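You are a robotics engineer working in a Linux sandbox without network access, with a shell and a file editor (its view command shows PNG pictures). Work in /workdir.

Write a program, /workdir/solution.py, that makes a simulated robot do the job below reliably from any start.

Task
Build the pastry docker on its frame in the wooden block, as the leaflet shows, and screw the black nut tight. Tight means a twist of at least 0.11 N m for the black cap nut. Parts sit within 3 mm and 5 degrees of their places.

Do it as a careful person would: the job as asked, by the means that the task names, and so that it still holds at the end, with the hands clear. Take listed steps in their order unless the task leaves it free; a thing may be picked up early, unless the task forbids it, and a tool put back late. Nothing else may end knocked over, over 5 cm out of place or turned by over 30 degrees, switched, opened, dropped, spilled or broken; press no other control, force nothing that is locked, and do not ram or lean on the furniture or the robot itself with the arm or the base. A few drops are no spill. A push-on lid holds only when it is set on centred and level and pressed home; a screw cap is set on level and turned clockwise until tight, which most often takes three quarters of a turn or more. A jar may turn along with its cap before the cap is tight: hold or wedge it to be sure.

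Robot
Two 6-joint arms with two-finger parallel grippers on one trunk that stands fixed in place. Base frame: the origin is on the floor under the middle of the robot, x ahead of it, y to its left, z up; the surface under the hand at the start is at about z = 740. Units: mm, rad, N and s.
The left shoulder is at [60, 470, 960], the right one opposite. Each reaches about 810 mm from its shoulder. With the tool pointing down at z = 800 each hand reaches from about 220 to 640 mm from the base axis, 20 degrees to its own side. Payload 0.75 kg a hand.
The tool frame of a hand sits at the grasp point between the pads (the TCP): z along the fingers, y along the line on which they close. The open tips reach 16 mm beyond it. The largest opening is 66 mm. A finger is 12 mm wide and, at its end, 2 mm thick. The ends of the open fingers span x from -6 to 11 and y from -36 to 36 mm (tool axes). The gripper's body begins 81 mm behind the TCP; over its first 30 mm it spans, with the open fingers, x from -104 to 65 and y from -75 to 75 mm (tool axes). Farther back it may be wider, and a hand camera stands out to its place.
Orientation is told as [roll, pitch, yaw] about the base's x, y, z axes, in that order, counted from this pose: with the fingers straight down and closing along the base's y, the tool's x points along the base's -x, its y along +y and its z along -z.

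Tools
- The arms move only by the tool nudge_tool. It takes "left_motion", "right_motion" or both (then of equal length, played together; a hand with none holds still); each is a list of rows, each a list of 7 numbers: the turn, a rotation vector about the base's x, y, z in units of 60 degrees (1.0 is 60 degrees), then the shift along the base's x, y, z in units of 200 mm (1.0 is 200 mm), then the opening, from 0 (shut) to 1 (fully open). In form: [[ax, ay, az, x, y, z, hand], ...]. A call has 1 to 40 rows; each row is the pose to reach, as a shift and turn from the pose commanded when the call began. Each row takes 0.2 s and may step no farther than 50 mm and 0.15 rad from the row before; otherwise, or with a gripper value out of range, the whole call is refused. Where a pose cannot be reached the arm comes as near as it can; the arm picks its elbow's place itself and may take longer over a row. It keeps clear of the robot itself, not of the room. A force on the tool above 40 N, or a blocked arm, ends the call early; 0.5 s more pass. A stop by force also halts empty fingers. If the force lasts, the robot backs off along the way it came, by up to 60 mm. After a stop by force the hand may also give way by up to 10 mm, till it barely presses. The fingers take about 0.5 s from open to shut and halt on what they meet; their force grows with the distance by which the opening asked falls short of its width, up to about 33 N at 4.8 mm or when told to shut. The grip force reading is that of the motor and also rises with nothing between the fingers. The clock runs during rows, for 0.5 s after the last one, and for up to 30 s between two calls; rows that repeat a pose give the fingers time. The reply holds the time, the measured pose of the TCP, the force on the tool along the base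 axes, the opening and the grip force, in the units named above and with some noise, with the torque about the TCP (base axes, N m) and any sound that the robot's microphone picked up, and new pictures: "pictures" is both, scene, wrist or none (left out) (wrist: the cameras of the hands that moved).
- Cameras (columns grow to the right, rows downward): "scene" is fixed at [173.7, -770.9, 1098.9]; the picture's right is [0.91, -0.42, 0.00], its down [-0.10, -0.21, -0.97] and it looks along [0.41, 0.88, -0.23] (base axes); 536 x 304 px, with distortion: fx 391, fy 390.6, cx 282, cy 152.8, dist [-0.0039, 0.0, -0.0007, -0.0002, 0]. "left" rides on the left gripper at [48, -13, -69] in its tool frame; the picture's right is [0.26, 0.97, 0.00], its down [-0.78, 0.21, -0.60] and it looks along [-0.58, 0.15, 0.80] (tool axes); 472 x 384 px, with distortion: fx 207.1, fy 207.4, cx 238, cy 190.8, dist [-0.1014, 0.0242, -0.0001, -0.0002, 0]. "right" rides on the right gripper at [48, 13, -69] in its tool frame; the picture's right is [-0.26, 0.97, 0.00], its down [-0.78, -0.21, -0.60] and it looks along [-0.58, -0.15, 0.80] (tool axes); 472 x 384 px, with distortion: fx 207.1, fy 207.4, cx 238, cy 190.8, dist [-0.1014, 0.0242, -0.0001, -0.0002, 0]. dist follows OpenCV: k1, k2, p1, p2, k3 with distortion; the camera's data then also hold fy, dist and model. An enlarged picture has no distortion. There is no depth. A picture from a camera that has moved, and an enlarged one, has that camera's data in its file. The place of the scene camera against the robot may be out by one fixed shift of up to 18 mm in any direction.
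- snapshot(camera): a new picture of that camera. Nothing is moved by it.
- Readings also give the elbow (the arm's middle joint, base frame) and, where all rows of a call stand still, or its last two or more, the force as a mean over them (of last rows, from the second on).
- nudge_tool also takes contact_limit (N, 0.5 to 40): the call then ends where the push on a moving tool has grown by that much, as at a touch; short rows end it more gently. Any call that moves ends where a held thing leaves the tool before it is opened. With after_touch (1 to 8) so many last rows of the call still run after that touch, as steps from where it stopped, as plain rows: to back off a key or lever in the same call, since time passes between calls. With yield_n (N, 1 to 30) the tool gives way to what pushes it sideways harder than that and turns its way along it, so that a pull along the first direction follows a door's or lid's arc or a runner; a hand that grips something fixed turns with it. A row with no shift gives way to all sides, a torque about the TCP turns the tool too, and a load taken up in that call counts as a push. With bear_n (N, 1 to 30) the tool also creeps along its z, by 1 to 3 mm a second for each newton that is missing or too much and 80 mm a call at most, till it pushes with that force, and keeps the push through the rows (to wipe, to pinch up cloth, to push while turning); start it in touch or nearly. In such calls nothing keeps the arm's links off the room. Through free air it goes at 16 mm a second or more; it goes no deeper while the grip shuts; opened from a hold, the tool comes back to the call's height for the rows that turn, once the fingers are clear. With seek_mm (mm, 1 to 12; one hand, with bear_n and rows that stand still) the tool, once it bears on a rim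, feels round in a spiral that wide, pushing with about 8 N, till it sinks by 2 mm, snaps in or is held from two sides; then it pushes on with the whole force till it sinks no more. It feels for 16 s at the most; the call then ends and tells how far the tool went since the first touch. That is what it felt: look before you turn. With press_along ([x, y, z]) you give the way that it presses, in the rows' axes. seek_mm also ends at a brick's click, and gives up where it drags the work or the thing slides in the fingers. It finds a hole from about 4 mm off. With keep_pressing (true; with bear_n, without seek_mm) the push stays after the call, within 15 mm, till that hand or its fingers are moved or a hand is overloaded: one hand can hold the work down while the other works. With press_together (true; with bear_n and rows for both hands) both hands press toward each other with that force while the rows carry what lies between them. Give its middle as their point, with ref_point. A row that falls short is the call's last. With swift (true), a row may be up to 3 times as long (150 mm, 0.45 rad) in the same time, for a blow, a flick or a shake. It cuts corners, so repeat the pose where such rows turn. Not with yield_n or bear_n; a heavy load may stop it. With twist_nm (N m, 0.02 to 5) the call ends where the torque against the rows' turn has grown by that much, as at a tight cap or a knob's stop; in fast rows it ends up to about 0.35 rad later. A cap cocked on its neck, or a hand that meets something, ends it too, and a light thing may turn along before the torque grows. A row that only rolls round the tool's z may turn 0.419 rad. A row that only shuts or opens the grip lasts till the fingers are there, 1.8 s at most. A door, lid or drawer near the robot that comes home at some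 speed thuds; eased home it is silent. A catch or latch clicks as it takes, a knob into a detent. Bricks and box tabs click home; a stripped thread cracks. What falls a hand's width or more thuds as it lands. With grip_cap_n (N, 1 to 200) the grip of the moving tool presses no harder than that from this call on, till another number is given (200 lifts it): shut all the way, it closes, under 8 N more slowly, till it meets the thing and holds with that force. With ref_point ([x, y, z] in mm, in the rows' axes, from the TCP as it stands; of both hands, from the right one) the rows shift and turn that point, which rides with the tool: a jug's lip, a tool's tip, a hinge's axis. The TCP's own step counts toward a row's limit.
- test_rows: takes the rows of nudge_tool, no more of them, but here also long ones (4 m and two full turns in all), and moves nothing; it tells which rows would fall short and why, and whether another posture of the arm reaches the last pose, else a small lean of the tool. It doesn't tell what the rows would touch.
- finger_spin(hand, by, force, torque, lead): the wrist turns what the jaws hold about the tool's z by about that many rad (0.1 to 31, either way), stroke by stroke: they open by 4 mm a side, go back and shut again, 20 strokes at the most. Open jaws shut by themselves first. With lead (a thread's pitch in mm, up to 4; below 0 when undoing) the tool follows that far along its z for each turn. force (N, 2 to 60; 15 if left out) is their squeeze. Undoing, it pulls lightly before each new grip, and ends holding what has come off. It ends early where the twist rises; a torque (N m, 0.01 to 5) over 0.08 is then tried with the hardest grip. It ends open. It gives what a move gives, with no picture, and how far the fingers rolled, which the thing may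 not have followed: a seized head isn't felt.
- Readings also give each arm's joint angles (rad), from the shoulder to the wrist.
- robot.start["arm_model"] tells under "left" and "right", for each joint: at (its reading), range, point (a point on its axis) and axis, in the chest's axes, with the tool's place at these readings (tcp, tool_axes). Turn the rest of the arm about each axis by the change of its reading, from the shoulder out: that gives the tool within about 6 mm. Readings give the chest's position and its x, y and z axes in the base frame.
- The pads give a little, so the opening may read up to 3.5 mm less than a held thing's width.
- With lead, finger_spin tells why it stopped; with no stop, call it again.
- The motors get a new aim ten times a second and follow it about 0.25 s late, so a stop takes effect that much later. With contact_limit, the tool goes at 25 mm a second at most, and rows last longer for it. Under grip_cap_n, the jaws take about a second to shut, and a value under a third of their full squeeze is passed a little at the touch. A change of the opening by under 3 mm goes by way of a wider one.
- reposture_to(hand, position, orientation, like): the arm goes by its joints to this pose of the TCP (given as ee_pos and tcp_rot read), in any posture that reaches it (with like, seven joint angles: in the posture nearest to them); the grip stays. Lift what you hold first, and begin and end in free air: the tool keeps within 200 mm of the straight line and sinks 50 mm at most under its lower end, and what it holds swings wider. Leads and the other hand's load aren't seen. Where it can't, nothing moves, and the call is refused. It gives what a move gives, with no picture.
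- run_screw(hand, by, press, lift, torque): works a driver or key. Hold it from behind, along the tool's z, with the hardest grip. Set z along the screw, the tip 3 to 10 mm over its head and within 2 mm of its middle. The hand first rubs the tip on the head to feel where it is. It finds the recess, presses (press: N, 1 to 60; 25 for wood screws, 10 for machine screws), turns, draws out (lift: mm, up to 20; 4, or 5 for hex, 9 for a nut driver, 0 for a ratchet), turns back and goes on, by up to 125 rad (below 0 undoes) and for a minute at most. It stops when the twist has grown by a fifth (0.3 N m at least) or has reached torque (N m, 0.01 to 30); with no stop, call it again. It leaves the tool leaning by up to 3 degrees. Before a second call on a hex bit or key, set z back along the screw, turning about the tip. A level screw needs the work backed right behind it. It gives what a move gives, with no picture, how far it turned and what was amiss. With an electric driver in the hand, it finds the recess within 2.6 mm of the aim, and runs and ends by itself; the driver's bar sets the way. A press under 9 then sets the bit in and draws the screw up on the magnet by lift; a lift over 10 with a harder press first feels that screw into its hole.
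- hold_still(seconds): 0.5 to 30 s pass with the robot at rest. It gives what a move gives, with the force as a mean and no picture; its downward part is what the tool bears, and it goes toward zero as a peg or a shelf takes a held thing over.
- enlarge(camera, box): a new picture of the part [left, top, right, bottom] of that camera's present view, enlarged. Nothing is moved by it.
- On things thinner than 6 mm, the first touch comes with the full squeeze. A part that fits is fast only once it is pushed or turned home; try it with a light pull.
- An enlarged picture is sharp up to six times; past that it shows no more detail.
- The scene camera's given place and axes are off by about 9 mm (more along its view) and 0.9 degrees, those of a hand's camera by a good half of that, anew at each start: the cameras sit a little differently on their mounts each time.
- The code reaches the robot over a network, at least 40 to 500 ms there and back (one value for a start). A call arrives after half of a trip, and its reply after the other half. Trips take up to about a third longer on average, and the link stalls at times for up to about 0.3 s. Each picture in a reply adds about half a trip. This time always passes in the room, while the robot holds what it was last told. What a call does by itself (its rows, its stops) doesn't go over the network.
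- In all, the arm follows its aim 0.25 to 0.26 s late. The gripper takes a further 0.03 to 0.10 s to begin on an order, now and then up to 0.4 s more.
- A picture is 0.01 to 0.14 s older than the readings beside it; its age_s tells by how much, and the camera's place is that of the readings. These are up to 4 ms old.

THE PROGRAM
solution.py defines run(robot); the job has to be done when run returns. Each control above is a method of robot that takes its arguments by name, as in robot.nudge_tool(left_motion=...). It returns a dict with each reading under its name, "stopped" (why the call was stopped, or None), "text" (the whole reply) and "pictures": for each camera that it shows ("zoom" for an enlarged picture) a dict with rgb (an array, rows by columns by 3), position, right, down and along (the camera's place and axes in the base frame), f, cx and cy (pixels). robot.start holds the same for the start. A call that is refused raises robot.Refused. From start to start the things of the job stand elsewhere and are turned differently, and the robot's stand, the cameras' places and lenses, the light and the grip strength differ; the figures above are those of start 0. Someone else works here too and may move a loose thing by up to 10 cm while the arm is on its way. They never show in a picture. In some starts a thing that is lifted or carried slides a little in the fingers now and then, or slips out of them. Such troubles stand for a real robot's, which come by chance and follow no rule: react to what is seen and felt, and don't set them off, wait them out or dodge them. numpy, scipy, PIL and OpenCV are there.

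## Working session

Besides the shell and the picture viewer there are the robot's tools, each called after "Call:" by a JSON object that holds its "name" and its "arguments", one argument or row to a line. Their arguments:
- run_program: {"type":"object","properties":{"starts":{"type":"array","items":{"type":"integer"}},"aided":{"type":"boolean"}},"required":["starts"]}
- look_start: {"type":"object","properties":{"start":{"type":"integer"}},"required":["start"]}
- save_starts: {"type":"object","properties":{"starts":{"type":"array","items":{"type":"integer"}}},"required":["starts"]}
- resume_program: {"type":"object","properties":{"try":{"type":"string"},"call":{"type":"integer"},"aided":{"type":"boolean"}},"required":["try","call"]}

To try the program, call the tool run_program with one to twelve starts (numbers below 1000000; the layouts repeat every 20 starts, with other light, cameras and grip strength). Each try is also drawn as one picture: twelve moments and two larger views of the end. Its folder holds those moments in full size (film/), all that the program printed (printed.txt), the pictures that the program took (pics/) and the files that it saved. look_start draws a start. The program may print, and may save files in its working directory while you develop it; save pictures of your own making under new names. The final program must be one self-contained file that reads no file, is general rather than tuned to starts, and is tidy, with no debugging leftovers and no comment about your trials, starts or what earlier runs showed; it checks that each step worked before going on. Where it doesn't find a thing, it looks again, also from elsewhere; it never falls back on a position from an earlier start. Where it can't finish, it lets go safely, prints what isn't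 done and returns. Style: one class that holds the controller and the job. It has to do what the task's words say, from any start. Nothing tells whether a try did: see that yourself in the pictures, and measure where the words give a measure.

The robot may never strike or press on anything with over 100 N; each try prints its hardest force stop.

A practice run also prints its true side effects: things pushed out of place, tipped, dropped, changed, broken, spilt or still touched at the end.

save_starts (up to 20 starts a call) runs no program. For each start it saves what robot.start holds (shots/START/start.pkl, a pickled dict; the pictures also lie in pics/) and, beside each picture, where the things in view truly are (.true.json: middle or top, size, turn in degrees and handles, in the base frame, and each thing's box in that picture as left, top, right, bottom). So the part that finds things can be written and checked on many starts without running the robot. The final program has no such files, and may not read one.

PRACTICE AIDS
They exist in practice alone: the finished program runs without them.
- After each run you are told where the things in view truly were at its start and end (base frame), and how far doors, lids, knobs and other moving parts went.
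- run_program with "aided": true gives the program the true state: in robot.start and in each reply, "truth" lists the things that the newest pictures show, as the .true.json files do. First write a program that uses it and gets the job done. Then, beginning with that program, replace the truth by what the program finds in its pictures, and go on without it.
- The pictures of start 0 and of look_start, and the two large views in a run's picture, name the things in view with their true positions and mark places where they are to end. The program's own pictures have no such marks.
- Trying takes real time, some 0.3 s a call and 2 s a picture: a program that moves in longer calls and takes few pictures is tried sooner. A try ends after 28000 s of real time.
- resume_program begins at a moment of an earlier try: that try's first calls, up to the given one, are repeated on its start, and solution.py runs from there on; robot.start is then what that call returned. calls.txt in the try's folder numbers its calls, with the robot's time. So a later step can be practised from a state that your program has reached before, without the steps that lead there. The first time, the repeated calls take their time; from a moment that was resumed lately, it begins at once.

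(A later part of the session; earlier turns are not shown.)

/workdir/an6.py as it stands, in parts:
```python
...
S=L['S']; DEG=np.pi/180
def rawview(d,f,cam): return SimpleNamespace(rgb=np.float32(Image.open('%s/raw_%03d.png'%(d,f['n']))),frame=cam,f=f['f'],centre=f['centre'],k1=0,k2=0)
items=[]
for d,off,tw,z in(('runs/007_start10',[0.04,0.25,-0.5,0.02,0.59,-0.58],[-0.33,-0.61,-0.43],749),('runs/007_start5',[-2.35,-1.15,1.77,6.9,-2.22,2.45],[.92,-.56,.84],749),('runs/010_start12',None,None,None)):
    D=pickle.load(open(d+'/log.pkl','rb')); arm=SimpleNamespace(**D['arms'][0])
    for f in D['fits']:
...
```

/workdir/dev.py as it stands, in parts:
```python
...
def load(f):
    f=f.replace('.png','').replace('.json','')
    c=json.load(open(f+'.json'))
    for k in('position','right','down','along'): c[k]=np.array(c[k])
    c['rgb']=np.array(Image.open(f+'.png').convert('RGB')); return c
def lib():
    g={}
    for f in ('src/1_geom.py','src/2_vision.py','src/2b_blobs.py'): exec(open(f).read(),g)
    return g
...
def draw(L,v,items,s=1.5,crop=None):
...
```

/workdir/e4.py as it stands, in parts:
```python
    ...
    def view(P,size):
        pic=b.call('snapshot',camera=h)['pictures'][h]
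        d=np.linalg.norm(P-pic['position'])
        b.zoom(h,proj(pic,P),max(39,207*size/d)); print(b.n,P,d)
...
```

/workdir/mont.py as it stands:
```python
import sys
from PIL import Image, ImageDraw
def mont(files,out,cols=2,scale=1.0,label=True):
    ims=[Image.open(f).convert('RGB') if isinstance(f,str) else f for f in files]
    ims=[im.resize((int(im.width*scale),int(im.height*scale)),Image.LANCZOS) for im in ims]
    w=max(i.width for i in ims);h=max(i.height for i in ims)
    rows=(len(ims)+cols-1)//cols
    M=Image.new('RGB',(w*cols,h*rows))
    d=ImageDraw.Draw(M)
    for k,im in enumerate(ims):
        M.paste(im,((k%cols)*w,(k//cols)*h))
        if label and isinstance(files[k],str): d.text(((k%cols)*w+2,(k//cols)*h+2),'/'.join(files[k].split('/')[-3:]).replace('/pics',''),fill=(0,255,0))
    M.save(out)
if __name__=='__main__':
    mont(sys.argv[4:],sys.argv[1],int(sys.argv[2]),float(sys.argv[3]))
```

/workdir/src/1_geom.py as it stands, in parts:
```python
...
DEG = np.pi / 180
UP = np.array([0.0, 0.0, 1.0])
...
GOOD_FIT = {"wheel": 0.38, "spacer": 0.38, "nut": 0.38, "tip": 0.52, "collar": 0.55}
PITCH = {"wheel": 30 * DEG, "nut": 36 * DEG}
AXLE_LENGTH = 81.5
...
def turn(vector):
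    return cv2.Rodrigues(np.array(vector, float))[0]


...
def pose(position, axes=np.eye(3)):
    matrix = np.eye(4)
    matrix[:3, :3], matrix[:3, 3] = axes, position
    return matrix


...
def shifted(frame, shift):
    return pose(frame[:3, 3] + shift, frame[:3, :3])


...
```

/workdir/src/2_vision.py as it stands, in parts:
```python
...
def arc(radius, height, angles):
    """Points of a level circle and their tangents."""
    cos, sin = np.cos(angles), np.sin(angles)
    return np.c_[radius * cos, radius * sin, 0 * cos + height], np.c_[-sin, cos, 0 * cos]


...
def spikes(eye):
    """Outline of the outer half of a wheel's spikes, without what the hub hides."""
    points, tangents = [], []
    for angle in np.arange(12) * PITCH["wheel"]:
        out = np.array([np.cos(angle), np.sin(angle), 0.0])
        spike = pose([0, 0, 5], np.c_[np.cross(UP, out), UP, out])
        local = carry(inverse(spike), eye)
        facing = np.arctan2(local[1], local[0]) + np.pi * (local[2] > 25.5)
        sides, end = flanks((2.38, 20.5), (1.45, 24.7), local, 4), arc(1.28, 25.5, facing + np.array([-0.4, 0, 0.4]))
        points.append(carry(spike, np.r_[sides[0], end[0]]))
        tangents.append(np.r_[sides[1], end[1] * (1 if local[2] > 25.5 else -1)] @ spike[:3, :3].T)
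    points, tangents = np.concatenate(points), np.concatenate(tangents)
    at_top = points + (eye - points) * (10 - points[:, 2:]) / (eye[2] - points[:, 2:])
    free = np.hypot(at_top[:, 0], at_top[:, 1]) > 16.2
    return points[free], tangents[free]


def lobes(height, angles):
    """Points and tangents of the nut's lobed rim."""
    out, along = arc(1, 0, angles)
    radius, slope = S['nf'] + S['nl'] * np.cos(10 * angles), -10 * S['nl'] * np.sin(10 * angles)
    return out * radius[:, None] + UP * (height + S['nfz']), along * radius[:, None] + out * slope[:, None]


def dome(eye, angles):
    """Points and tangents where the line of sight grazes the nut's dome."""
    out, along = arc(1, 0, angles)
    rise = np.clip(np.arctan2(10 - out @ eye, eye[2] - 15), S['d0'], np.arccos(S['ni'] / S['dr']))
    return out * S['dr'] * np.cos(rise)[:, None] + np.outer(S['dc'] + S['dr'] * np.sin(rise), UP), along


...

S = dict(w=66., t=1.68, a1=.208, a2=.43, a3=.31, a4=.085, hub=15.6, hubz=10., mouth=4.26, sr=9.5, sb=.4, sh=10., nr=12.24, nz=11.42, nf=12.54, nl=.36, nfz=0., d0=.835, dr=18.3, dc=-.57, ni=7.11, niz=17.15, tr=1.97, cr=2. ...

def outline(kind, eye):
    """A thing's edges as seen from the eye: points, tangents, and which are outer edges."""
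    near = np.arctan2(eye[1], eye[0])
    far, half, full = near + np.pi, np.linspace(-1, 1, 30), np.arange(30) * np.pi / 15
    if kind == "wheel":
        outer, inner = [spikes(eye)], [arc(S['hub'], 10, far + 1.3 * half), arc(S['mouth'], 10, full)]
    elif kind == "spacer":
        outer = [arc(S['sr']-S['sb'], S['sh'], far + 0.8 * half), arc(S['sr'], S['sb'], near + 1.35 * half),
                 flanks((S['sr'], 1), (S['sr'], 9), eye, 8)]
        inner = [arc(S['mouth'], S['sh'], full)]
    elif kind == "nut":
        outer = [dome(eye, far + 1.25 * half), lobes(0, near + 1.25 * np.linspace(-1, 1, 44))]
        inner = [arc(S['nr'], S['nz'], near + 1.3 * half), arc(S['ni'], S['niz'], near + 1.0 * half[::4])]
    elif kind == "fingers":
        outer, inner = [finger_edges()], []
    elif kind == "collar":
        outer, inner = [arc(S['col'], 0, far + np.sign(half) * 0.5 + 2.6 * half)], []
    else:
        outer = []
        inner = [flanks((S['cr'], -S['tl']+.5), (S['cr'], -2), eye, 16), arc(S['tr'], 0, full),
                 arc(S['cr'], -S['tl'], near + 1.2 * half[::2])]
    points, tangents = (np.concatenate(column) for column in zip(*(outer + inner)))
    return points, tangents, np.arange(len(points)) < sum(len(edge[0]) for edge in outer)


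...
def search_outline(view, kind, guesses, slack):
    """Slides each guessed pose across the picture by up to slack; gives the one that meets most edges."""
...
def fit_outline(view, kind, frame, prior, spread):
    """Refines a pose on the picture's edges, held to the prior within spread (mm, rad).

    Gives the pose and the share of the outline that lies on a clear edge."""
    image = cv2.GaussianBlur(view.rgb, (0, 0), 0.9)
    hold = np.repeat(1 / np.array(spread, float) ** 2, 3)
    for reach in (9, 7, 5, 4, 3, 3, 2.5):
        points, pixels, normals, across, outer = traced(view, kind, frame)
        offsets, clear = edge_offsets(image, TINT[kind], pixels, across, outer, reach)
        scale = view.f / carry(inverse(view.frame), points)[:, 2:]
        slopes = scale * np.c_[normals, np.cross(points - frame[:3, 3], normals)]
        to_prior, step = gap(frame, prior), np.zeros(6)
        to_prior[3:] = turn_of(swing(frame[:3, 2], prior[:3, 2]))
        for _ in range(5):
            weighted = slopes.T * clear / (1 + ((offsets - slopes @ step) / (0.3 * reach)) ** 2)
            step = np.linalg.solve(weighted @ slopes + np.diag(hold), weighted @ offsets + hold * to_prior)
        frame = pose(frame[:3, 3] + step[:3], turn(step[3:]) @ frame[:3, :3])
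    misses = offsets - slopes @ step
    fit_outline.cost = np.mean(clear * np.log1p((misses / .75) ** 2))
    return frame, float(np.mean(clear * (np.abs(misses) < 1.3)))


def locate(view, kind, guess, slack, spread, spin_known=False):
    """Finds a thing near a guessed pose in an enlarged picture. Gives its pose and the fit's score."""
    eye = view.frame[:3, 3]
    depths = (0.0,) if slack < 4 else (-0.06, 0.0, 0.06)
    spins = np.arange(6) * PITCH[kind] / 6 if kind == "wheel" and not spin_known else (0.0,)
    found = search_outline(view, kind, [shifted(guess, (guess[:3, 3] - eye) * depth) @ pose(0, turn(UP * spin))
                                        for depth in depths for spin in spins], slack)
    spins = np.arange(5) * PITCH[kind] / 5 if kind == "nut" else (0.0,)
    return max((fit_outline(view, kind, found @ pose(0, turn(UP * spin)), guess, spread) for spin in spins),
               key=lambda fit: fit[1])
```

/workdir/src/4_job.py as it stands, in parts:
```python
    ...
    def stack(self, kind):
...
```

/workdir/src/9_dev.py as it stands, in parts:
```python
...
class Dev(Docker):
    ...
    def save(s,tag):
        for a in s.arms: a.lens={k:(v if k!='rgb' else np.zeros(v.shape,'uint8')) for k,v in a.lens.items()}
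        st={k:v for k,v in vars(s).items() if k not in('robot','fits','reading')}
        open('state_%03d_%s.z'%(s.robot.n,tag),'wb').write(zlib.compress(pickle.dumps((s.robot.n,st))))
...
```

View /workdir/v/a.png

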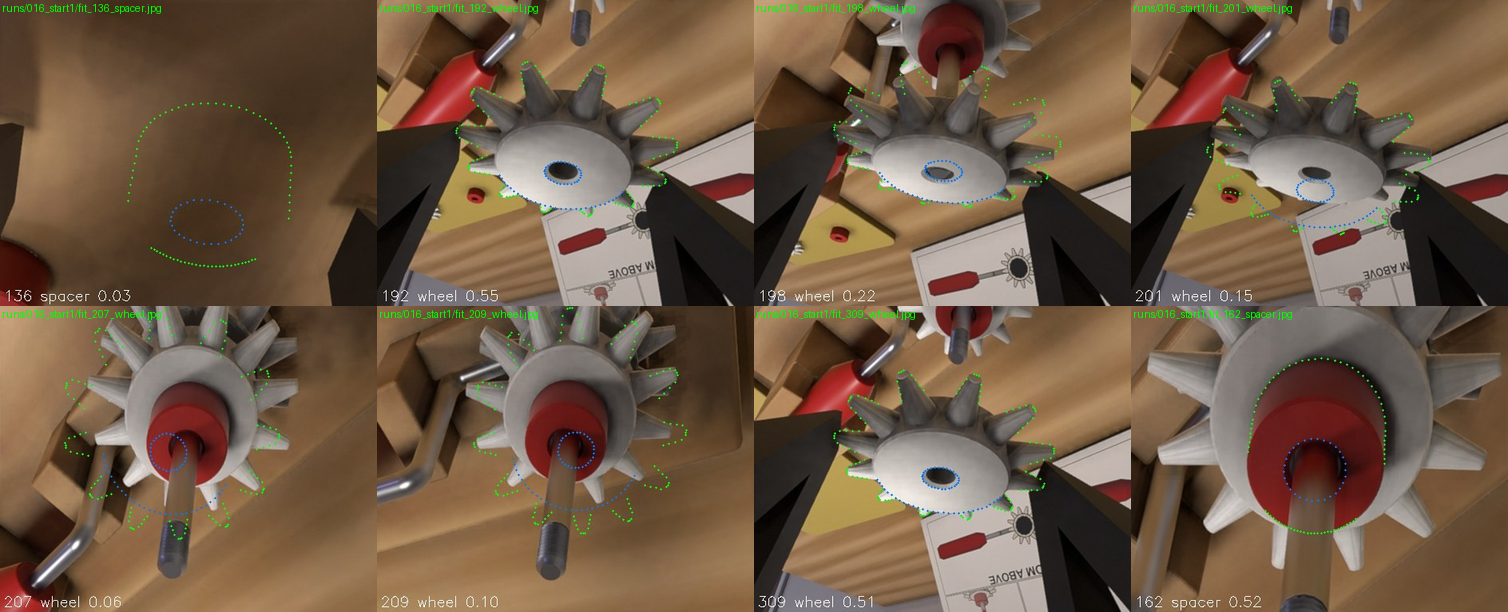

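```bash
cd /workdir && cat > t5.py <<'E'
from dev import *
import re,matplotlib; matplotlib.use('Agg'); import matplotlib.pyplot as plt
L=lib()
def fits(run,kind):
    D=pickle.load(open(run+'/log.pkl','rb')); T={}
    for l in open(run+'/printed.txt'):
        m=re.match(r'\[(\d+) .*TRUE (.*) \[(.*)\] tilt (\d+) yaw (.*)',l)
        if m and kind in m[2]: T[int(m[1])]=(np.array(eval(m[3])),float(m[4]),float(m[5]))
    for f in D['fits']:
        if f['kind']==kind:
            v=SimpleNamespace(rgb=np.float32(Image.open(run+'/raw_%03d.png'%f['n'])),frame=f['cam'],f=f['f'],centre=f['centre'],k1=0.,k2=0.)
            yield f,v,T.get(f['n'])
if __name__=='__main__':
    fig,ax=plt.subplots(6,2,figsize=(15,10))
    for a,(f,v,t) in zip(ax.ravel(),fits('runs/014_start13','nut')):
        F=L['pose'](f['frame'][:3,3],L['swing'](L['UP'],f['frame'][:3,2])); eye=L['carry'](L['inverse'](F),v.frame[:3,3]); near=np.arctan2(eye[1],eye[0])
        A=near+np.linspace(-1.6,1.6,300); R=np.linspace(10,15,40)
        P=np.stack([R[:,None]*np.cos(A),R[:,None]*np.sin(A),0*R[:,None]*A],-1)
        px=L['project'](v,L['carry'](F,P)); im=cv2.remap(v.rgb,np.float32(px[...,0]),np.float32(px[...,1]),cv2.INTER_LINEAR)
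        a.imshow((im/255)**.6,extent=[np.degrees(A[0])-t[2],np.degrees(A[-1])-t[2],15,10],aspect='auto'); a.set_xticks(np.arange(np.ceil((np.degrees(A[0])-t[2])/30)*30,np.degrees(A[-1])-t[2],30))
    plt.tight_layout(); plt.savefig('v/a.png')
E
python t5.py; python - <<'E'
from PIL import Image
import numpy as np
from mont import mont
fs=['runs/014_start13/raw_312.png','runs/016_start5/raw_393.png','runs/016_start8/raw_293.png','runs/016_start1/raw_495.png','runs/016_start8/raw_278.png','runs/016_start1/raw_508.png']
mont([Image.fromarray(np.uint8(255*(np.array(Image.open(f))/255.)**.45)) for f in fs],'v/b.png',3,1.1)
E
```

```text
Traceback (most recent call last):
  File "/workdir/t5.py", line 2, in <module>
    import re,matplotlib; matplotlib.use('Agg'); import matplotlib.pyplot as plt
    ^^^^^^^^^^^^^^^^^^^^
ModuleNotFoundError: No module named 'matplotlib'
```

View /workdir/v/a.png

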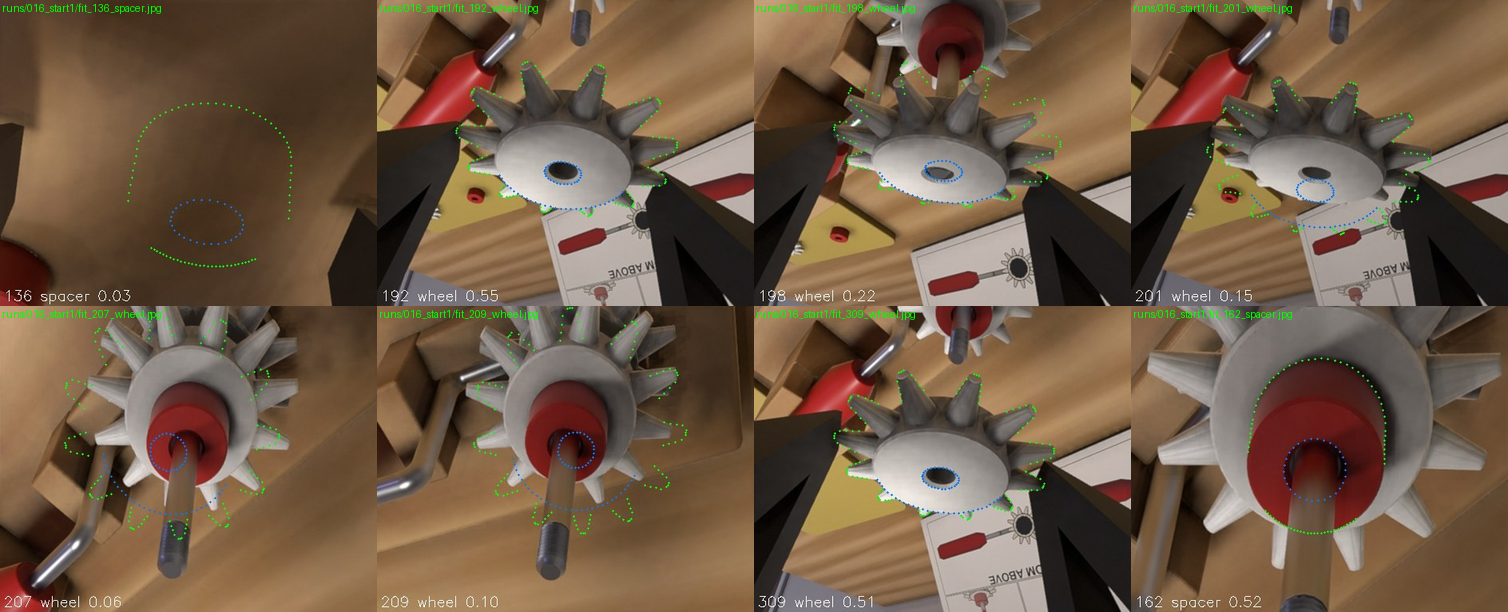

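View /workdir/v/b.png

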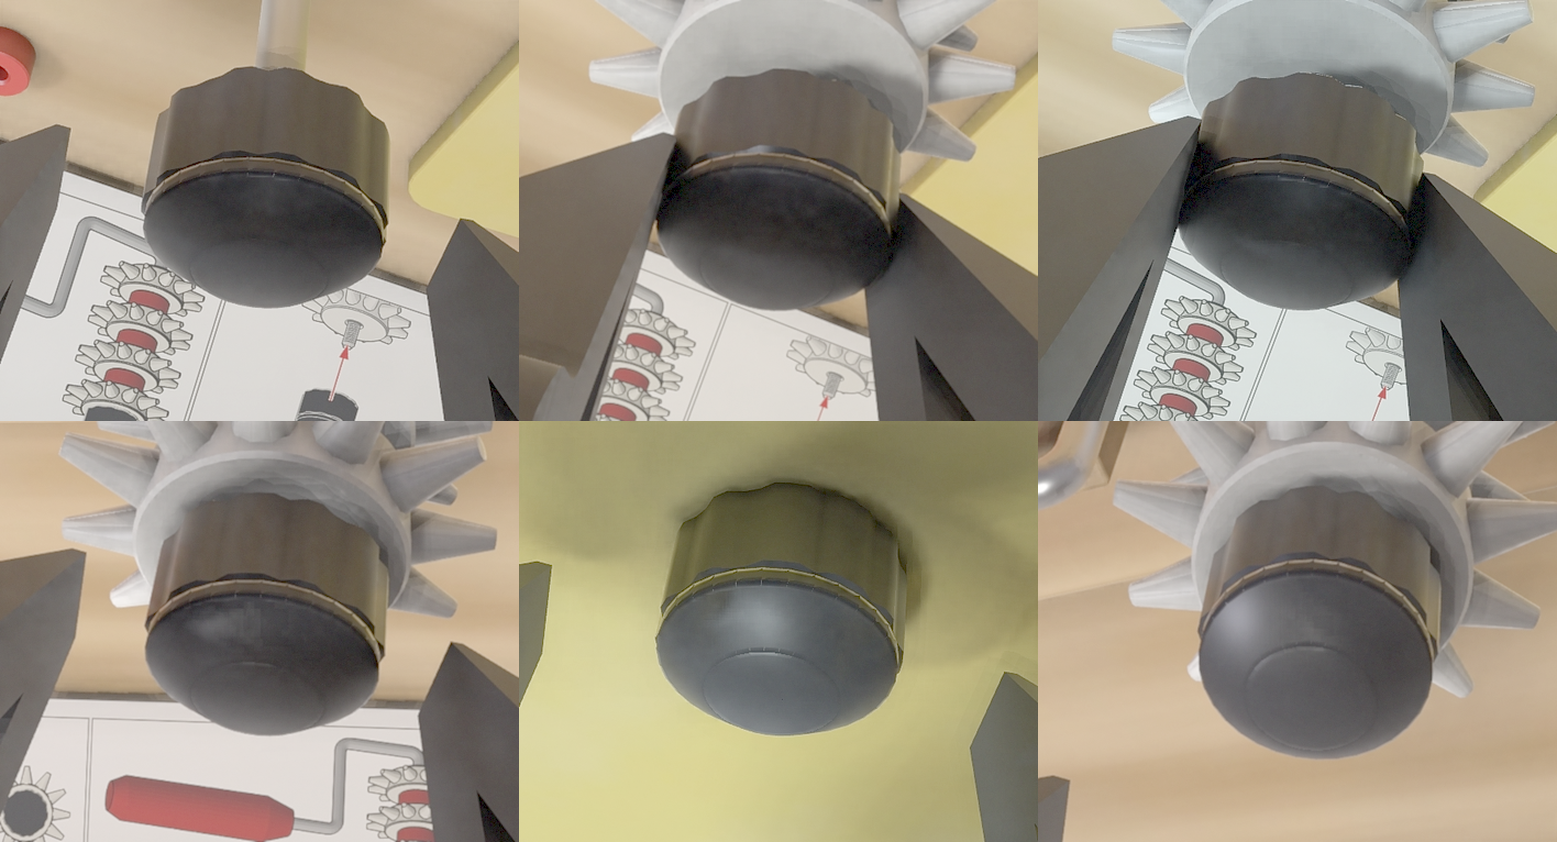

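```bash
cd /workdir && cat > t5.py <<'E'
from dev import *
import re
L=lib()
def fits(run,kind):
    D=pickle.load(open(run+'/log.pkl','rb')); T={}
    for l in open(run+'/printed.txt'):
        m=re.match(r'\[(\d+) .*TRUE (.*) \[(.*)\] tilt (\d+) yaw (.*)',l)
        if m and kind in m[2]: T[int(m[1])]=(np.array(eval(m[3])),float(m[4]),float(m[5]))
    for f in D['fits']:
        if f['kind']==kind:
            v=SimpleNamespace(rgb=np.float32(Image.open(run+'/raw_%03d.png'%f['n'])),frame=f['cam'],f=f['f'],centre=f['centre'],k1=0.,k2=0.)
            yield f,v,T.get(f['n'])
if __name__=='__main__':
    rows=[]
    for f,v,t in fits('runs/014_start13','nut'):
        if t is None: continue
        F=L['pose'](f['frame'][:3,3],L['swing'](L['UP'],f['frame'][:3,2])); eye=L['carry'](L['inverse'](F),v.frame[:3,3]); near=np.arctan2(eye[1],eye[0])
        A=np.radians(np.arange(1440)/4+t[2]); R=np.linspace(15,10.5,64)
        P=np.stack([R[:,None]*np.cos(A),R[:,None]*np.sin(A),0*R[:,None]*A],-1)
        px=L['project'](v,L['carry'](F,P)); im=cv2.remap(v.rgb,np.float32(px[...,0]),np.float32(px[...,1]),cv2.INTER_LINEAR)
        im=np.uint8(255*(im/255)**.6)*(np.cos(A-near)>0.1)[None,:,None]; im=np.uint8(im); im[:6,::120]=(0,255,0); rows.append(im)
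    Image.fromarray(np.concatenate(rows)).save('v/a.png')
E
python t5.py
```

```text
(no output)
```

View /workdir/v/a.png

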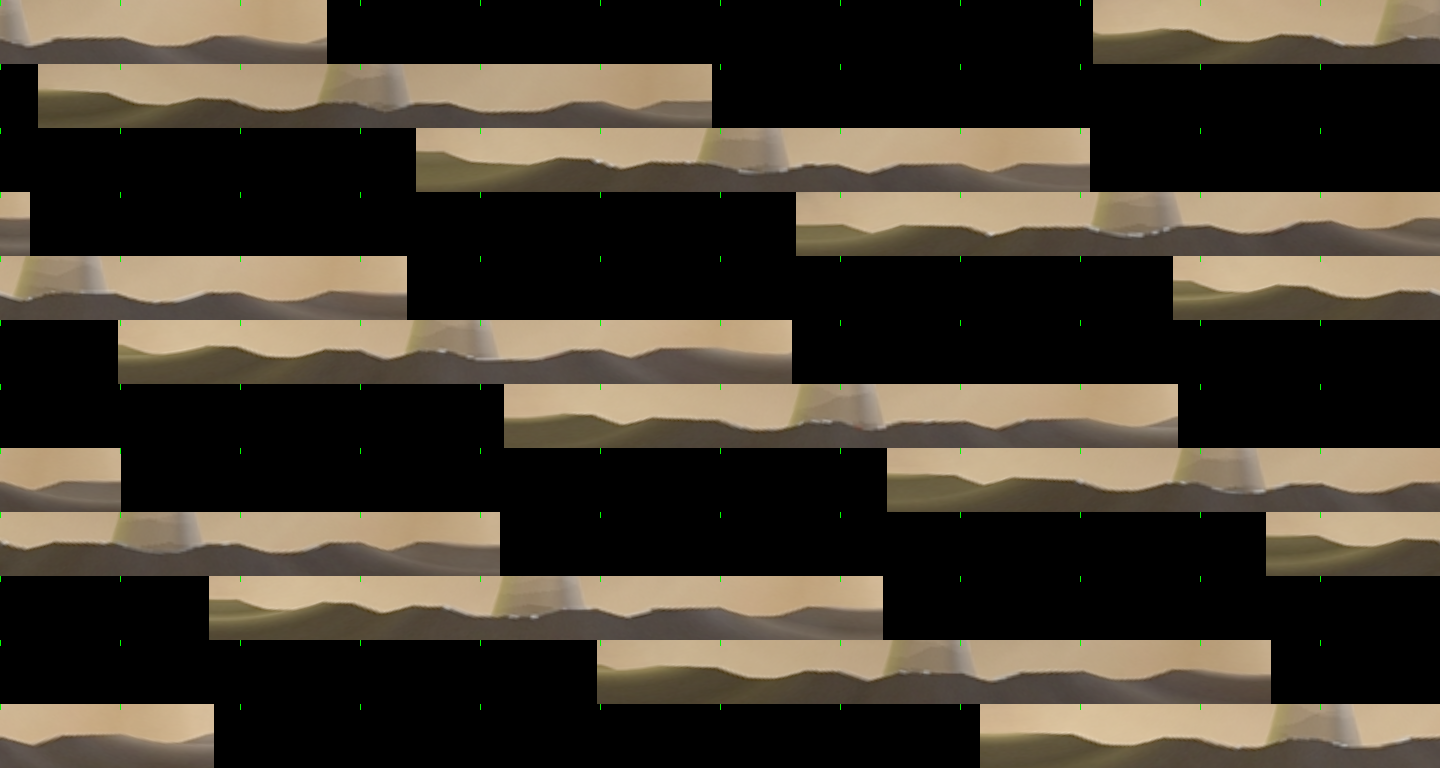

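```bash
cd /workdir && python - <<'E'
V='src/2_vision.py'; s=open(V).read()
a=s.index("def lobes("); b=s.index("def dome(")
s=s[:a]+s[b:]
s=s.replace('''        outer = [dome(eye, far + 1.25 * half), lobes(0, near + 1.25 * np.linspace(-1, 1, 44))]
        inner = [arc(S['nr'], S['nz'], near + 1.3 * half), arc(S['ni'], S['niz'], near + 1.0 * half[::4])]''',
'''        outer = [dome(eye, far + 1.2 * half), arc(S['nf'], 0, near + 1.2 * half), arc(S['nr'], S['nz'], near + 1.3 * half)]
        inner = []''')
s=s.replace('''    for reach in (9, 7, 5, 4, 3, 3, 2.5):
''','''    coarse = S['coarse'] if kind == "nut" else 1.0
    for reach in coarse * np.array([9, 7, 5, 4, 3, 3, 2.5]):
''').replace("(np.abs(misses) < 1.3)","(np.abs(misses) < 1.3 * coarse)").replace("(misses / .75)","(misses / .75 / coarse)")
s=s.replace("S = dict(","S = dict(coarse=2.2, ")
a=s.index("def locate(")
s=s[:a]+'''def locate(view, kind, guess, slack, spread, spin_known=False):
    """Finds a thing near a guessed pose in an enlarged picture. Gives its pose and the fit's score."""
    eye = view.frame[:3, 3]
    depths = (0.0,) if slack < 4 else np.linspace(-0.18, 0.18, 19) if kind == "fingers" else (-0.06, 0.0, 0.06)
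    spins = np.arange(6) * PITCH / 6 if kind == "wheel" and not spin_known else (0.0,)
    found = search_outline(view, kind, [shifted(guess, (guess[:3, 3] - eye) * depth) @ pose(0, turn(UP * spin))
                                        for depth in depths for spin in spins], slack)
    return max((fit_outline(view, kind, start, guess, spread) for start in (found, guess)), key=lambda fit: fit[1])
'''
open(V,'w').write(s)
import glob
for f in glob.glob('src/*.py'):
    s=open(f).read().replace('PITCH["wheel"]','PITCH').replace('PITCH = {"wheel": 30 * DEG, "nut": 36 * DEG}','PITCH = 30 * DEG'); open(f,'w').write(s)
E
cat > t6.py <<'E'
from t5 import *
import sys,time
rng=np.random.default_rng(0)
runs=['runs/013_start13','runs/014_start13','runs/015_start13','runs/016_start1','runs/016_start5','runs/016_start8']
data=[(r,f,v,t) for r in runs for f,v,t in fits(r,'nut')]
if __name__=='__main__':
    ims=[]
    for r,f,v,t in data:
        if t is None: continue
        res=[]
        for k in range(3):
            G=L['pose'](f['frame'][:3,3]+rng.normal(0,1.5,3),L['swing'](L['UP'],f['frame'][:3,2]) if t[1]>4 else np.eye(3))
            res.append(L['locate'](v,'nut',G,5,(6,.03)))
        P=np.array([F[:3,3] for F,s in res])
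        print(r[5:],f['n'],'old %.2f'%f['score'],'new',np.array([s for F,s in res]),'spread',np.ptp(P,axis=0),'new-old',P.mean(0)-f['frame'][:3,3],'vs true',P.mean(0)-t[0]+[0,0,8.5])
        if f['n'] in(381,393,293,495,312,278,272,508): ims.append(draw(L,v,[('nut',res[0][0])],1))
    mont(ims,'v/a.png',4,.8)
E
python t6.py
```

```text
013_start13 305 old 0.49 new [0.76 0.75 0.74] spread [0.19 0.19 0.07] new-old [-1.6  -0.32  0.83] vs true [-11.69  -0.49   4.69]
013_start13 307 old 0.56 new [0.87 0.83 0.9 ] spread [0.21 0.04 0.11] new-old [-1.28  0.22  0.64] vs true [-11.25  -0.27   4.74]
013_start13 309 old 0.54 new [0.78 0.79 0.74] spread [0.13 0.1  0.15] new-old [-0.95  1.04  0.76] vs true [-11.83   0.11   4.03]
013_start13 311 old 0.52 new [0.74 0.7  0.75] spread [0.14 0.26 0.22] new-old [-0.27  0.99  0.49] vs true [-11.99  -0.25   3.95]
014_start13 307 old 0.52 new [0.86 0.86 0.84] spread [0.22 0.12 0.16] new-old [ 0.81  0.46 -0.65] vs true [-10.96   0.57   4.33]
014_start13 312 old 0.53 new [0.83 0.83 0.8 ] spread [0.33 0.13 0.17] new-old [ 1.12  0.62 -0.77] vs true [-10.99   0.11   5.24]
014_start13 317 old 0.52 new [0.85 0.88 0.9 ] spread [0.21 0.04 0.1 ] new-old [ 0.32  0.35 -0.36] vs true [-11.1   -0.38   4.95]
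014_start13 322 old 0.48 new [0.85 0.87 0.88] spread [0.26 0.15 0.13] new-old [ 0.26 -0.05 -0.33] vs true [-10.67   0.75   4.62]
014_start13 327 old 0.51 new [0.83 0.84 0.85] spread [0.02 0.02 0.04] new-old [ 0.79  0.51 -0.63] vs true [-10.97   0.42   4.19]
014_start13 332 old 0.48 new [0.83 0.83 0.84] spread [0.22 0.06 0.08] new-old [-1.1  -0.49  0.58] vs true [-11.42   0.17   5.26]
014_start13 337 old 0.44 new [0.81 0.84 0.85] spread [0.1  0.14 0.01] new-old [ 0.43  0.22 -0.36] vs true [-11.31  -0.03   4.99]
014_start13 342 old 0.45 new [0.85 0.8  0.86] spread [0.17 0.06 0.07] new-old [ 0.05  0.25 -0.21] vs true [-11.58   0.02   4.89]
014_start13 347 old 0.42 new [0.86 0.78 0.85] spread [0.15 0.14 0.15] new-old [-0.86 -0.25  0.39] vs true [-10.36  -0.59   5.36]
014_start13 352 old 0.54 new [0.83 0.82 0.82] spread [0.29 0.12 0.2 ] new-old [-0.57 -0.09  0.19] vs true [-10.71   0.25   4.99]
014_start13 357 old 0.43 new [0.83 0.83 0.86] spread [0.14 0.12 0.08] new-old [-0.76 -0.21  0.27] vs true [-10.48   0.58   4.65]
014_start13 362 old 0.47 new [0.83 0.79 0.84] spread [0.17 0.1  0.12] new-old [ 0.   -0.41  0.06] vs true [-10.82  -0.03   4.81]
015_start13 306 old 0.53 new [0.82 0.83 0.82] spread [0.24 0.06 0.12] new-old [-0.18 -0.15  0.25] vs true [-10.23   0.06   4.01]
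015_start13 315 old 0.48 new [0.82 0.79 0.87] spread [0.26 0.19 0.21] new-old [-0.21  0.03 -0.05] vs true [-11.19   0.13   4.92]
015_start13 324 old 0.47 new [0.81 0.85 0.81] spread [0.17 0.05 0.15] new-old [ 0.49 -0.25 -0.4 ] vs true [-10.53   0.17   5.5 ]
015_start13 333 old 0.47 new [0.86 0.89 0.89] spread [0.16 0.09 0.1 ] new-old [-0.49 -0.2   0.35] vs true [-11.04   0.56   4.6 ]
015_start13 342 old 0.48 new [0.89 0.85 0.94] spread [0.03 0.03 0.11] new-old [-0.44 -0.57  0.08] vs true [-10.58   0.34   4.64]
015_start13 351 old 0.54 new [0.83 0.82 0.84] spread [0.67 0.11 0.47] new-old [-1.21 -0.26  0.8 ] vs true [-11.15   0.26   4.43]
015_start13 360 old 0.48 new [0.85 0.82 0.89] spread [0.12 0.05 0.03] new-old [-0.85 -0.34  0.51] vs true [-10.1    0.33   4.91]
015_start13 369 old 0.49 new [0.85 0.86 0.82] spread [0.16 0.16 0.17] new-old [-0.8  -0.69  0.24] vs true [-10.67   0.22   4.26]
015_start13 378 old 0.43 new [0.82 0.84 0.83] spread [0.2  0.1  0.13] new-old [-1.04 -0.33  0.65] vs true [-10.95   0.24   4.7 ]
015_start13 387 old 0.48 new [0.88 0.82 0.83] spread [0.16 0.06 0.13] new-old [-1.02 -0.34  0.65] vs true [-10.5    0.1    4.28]
015_start13 396 old 0.48 new [0.83 0.79 0.83] spread [0.14 0.04 0.05] new-old [-0.54 -0.54  0.64] vs true [-10.57  -0.25   4.87]
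015_start13 403 old 0.55 new [0.84 0.87 0.85] spread [0.08 0.08 0.08] new-old [ 0.21 -0.5  -0.33] vs true [-11.33  -0.18   4.62]
015_start13 428 old 0.56 new [0.8  0.78 0.8 ] spread [0.08 0.09 0.09] new-old [-0.41  0.04  0.23] vs true [-11.84   0.82   5.06]
016_start1 332 old 0.63 new [0.76 0.76 0.74] spread [0.06 0.03 0.04] new-old [-1.15  0.41  1.19] vs true [-3.06  6.97  1.98]
016_start1 335 old 0.59 new [0.8  0.76 0.73] spread [0.2  0.05 0.13] new-old [ 0.87 -0.15 -0.58] vs true [-2.19  6.17  0.65]
016_start1 339 old 0.52 new [0.82 0.78 0.83] spread [0.1  0.05 0.06] new-old [-0.58  0.16  0.3 ] vs true [-0.91  6.1   0.59]
016_start1 342 old 0.48 new [0.78 0.81 0.79] spread [0.3  0.08 0.17] new-old [-0.61 -0.03  0.29] vs true [1.24 8.15 2.88]
016_start1 347 old 0.30 new [0.73 0.67 0.66] spread [0.22 0.13 0.13] new-old [ 1.82 -0.88  0.48] vs true [0.97 7.66 2.15]
016_start1 350 old 0.49 new [0.8  0.71 0.69] spread [0.4  0.09 0.21] new-old [-0.65  0.11  0.15] vs true [1.34 7.61 2.51]
016_start1 354 old 0.48 new [0.75 0.74 0.73] spread [0.27 0.13 0.19] new-old [-0.29 -0.19  0.18] vs true [1.3  7.57 2.32]
016_start1 358 old 0.35 new [0.75 0.83 0.8 ] spread [0.12 0.05 0.06] new-old [ 4.09  1.31 -2.62] vs true [1.37 7.53 2.29]
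016_start1 360 old 0.42 new [0.8  0.82 0.77] spread [0.06 0.01 0.04] new-old [ 4.08  1.38 -3.05] vs true [0.94 7.65 2.54]
016_start1 366 old 0.52 new [0.74 0.7  0.73] spread [0.15 0.01 0.08] new-old [ 0.67  0.3  -0.4 ] vs true [0.34 7.94 2.99]
016_start1 372 old 0.49 new [0.8  0.83 0.85] spread [0.08 0.08 0.05] new-old [ 1.21  0.21 -0.75] vs true [0.19 7.73 3.08]
016_start1 377 old 0.50 new [0.8  0.79 0.81] spread [0.25 0.14 0.15] new-old [ 0.09 -0.04 -0.03] vs true [1.03 8.   2.42]
016_start1 382 old 0.52 new [0.8  0.81 0.83] spread [0.14 0.03 0.11] new-old [ 0.78 -0.05 -0.61] vs true [1.4  7.65 2.98]
016_start1 387 old 0.46 new [0.76 0.73 0.77] spread [0.63 0.1  0.42] new-old [ 0.64  0.34 -0.32] vs true [-0.16  7.17  3.81]
016_start1 392 old 0.48 new [0.8  0.79 0.81] spread [0.1  0.04 0.08] new-old [ 0.75  0.23 -0.34] vs true [0.6  8.02 2.78]
016_start1 397 old 0.53 new [0.8  0.79 0.72] spread [0.08 0.06 0.04] new-old [ 0.78 -0.09 -0.59] vs true [0.71 7.14 2.38]
016_start1 402 old 0.43 new [0.79 0.79 0.78] spread [0.18 0.02 0.09] new-old [-0.18 -0.7   0.02] vs true [1.23 7.63 3.12]
016_start1 407 old 0.40 new [0.81 0.76 0.79] spread [0.07 0.03 0.02] new-old [ 3.05  1.15 -1.83] vs true [1.53 6.91 2.57]
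016_start1 416 old 0.38 new [0.69 0.77 0.81] spread [0.19 0.06 0.12] new-old [ 5.3  -1.2  -3.08] vs true [1.33 7.44 2.6 ]
016_start1 430 old 0.48 new [0.8  0.79 0.8 ] spread [0.15 0.06 0.1 ] new-old [-0.87 -0.3   0.42] vs true [0.51 7.47 2.66]
016_start1 436 old 0.44 new [0.76 0.75 0.74] spread [0.1  0.07 0.03] new-old [ 1.07  0.41 -0.53] vs true [1.06 7.81 2.33]
016_start1 442 old 0.49 new [0.76 0.81 0.81] spread [0.24 0.05 0.15] new-old [-0.77 -0.17  0.42] vs true [0.75 7.92 2.16]
016_start1 447 old 0.44 new [0.8  0.8  0.81] spread [0.04 0.07 0.05] new-old [-0.62 -0.22  0.28] vs true [0.99 8.04 3.03]
016_start1 452 old 0.45 new [0.72 0.8  0.79] spread [0.11 0.06 0.09] new-old [-0.29  0.46 -0.11] vs true [0.66 7.08 2.8 ]
016_start1 457 old 0.40 new [0.83 0.81 0.76] spread [0.15 0.11 0.08] new-old [ 2.27  0.15 -1.53] vs true [1.11 7.58 2.4 ]
016_start1 464 old 0.48 new [0.78 0.82 0.78] spread [0.1  0.05 0.07] new-old [ 0.66 -0.09 -0.55] vs true [0.96 7.34 3.01]
016_start1 469 old 0.47 new [0.75 0.78 0.76] spread [0.26 0.02 0.18] new-old [ 0.56  0.23 -0.24] vs true [0.58 7.45 3.1 ]
016_start1 474 old 0.46 new [0.71 0.71 0.74] spread [0.17 0.03 0.13] new-old [-0.16 -0.39 -0.  ] vs true [0.54 7.6  3.07]
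016_start1 479 old 0.48 new [0.77 0.77 0.81] spread [0.19 0.03 0.1 ] new-old [ 0.62  0.57 -0.63] vs true [0.73 7.33 2.44]
016_start1 484 old 0.45 new [0.76 0.73 0.74] spread [0.11 0.06 0.05] new-old [-0.09 -0.03  0.07] vs true [0.86 7.68 2.97]
016_start1 489 old 0.47 new [0.76 0.79 0.78] spread [0.06 0.08 0.06] new-old [ 0.19 -0.22 -0.22] vs true [0.42 6.92 3.3 ]
016_start1 495 old 0.37 new [0.77 0.65 0.77] spread [4.48 0.57 2.82] new-old [-1.7   1.05  2.07] vs true [-0.21  7.31  3.19]
016_start1 497 old 0.57 new [0.81 0.82 0.82] spread [0.13 0.02 0.09] new-old [ 0.89 -0.14 -0.65] vs true [0.82 7.46 2.97]
016_start1 508 old 0.54 new [0.76 0.77 0.78] spread [0.03 0.04 0.03] new-old [ 0.88 -0.4  -1.  ] vs true [1.07 7.57 2.93]
016_start5 364 old 0.65 new [0.76 0.79 0.79] spread [0.8  0.26 0.8 ] new-old [-0.86  0.33  0.86] vs true [ -0.7  -22.02   2.27]
016_start5 367 old 0.56 new [0.77 0.8  0.77] spread [0.24 0.05 0.15] new-old [ 0.57 -0.11 -0.38] vs true [ -0.4  -22.56   1.31]
016_start5 371 old 0.54 new [0.81 0.78 0.83] spread [0.29 0.05 0.17] new-old [ 1.12 -0.22 -0.61] vs true [  0.13 -22.81   0.75]
016_start5 374 old 0.57 new [0.8  0.82 0.78] spread [0.18 0.12 0.17] new-old [-0.7  -0.19  0.35] vs true [ -9.17 -25.73  -0.32]
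016_start5 381 old 0.31 new [0.7  0.74 0.74] spread [0.08 0.1  0.05] new-old [ 1.74  0.49 -0.96] vs true [ -9.18 -26.    -0.1 ]
016_start5 384 old 0.47 new [0.76 0.8  0.82] spread [0.03 0.01 0.02] new-old [-0.81 -0.24  0.48] vs true [ -9.69 -25.48  -0.3 ]
016_start5 393 old 0.33 new [0.72 0.68 0.59] spread [4.27 1.59 2.64] new-old [ 4.72  1.62 -2.87] vs true [-10.27 -25.52   0.36]
016_start8 272 old 0.26 new [0.48 0.48 0.33] spread [ 7.69  6.06 14.02] new-old [-1.69 -0.3   3.3 ] vs true [  42.85 -240.22    5.97]
016_start8 275 old 0.69 new [0.79 0.77 0.77] spread [0.04 0.04 0.05] new-old [-0.92  0.35  0.94] vs true [ 4.05 -6.83  4.78]
016_start8 278 old 0.64 new [0.83 0.77 0.79] spread [0.1  0.03 0.07] new-old [ 0.76 -0.14 -0.5 ] vs true [ 4.48 -7.18  4.  ]
016_start8 284 old 0.59 new [0.81 0.85 0.82] spread [0.15 0.04 0.1 ] new-old [-0.59  0.18  0.24] vs true [ 6.3  -7.39  4.13]
016_start8 287 old 0.54 new [0.74 0.74 0.74] spread [0.14 0.01 0.06] new-old [-0.83 -0.19  0.41] vs true [ 1.2  -8.56  4.9 ]
016_start8 293 old 0.34 new [0.73 0.68 0.69] spread [0.16 0.11 0.05] new-old [ 5.35  0.05 -3.41] vs true [ 1.59 -7.54  4.37]
```

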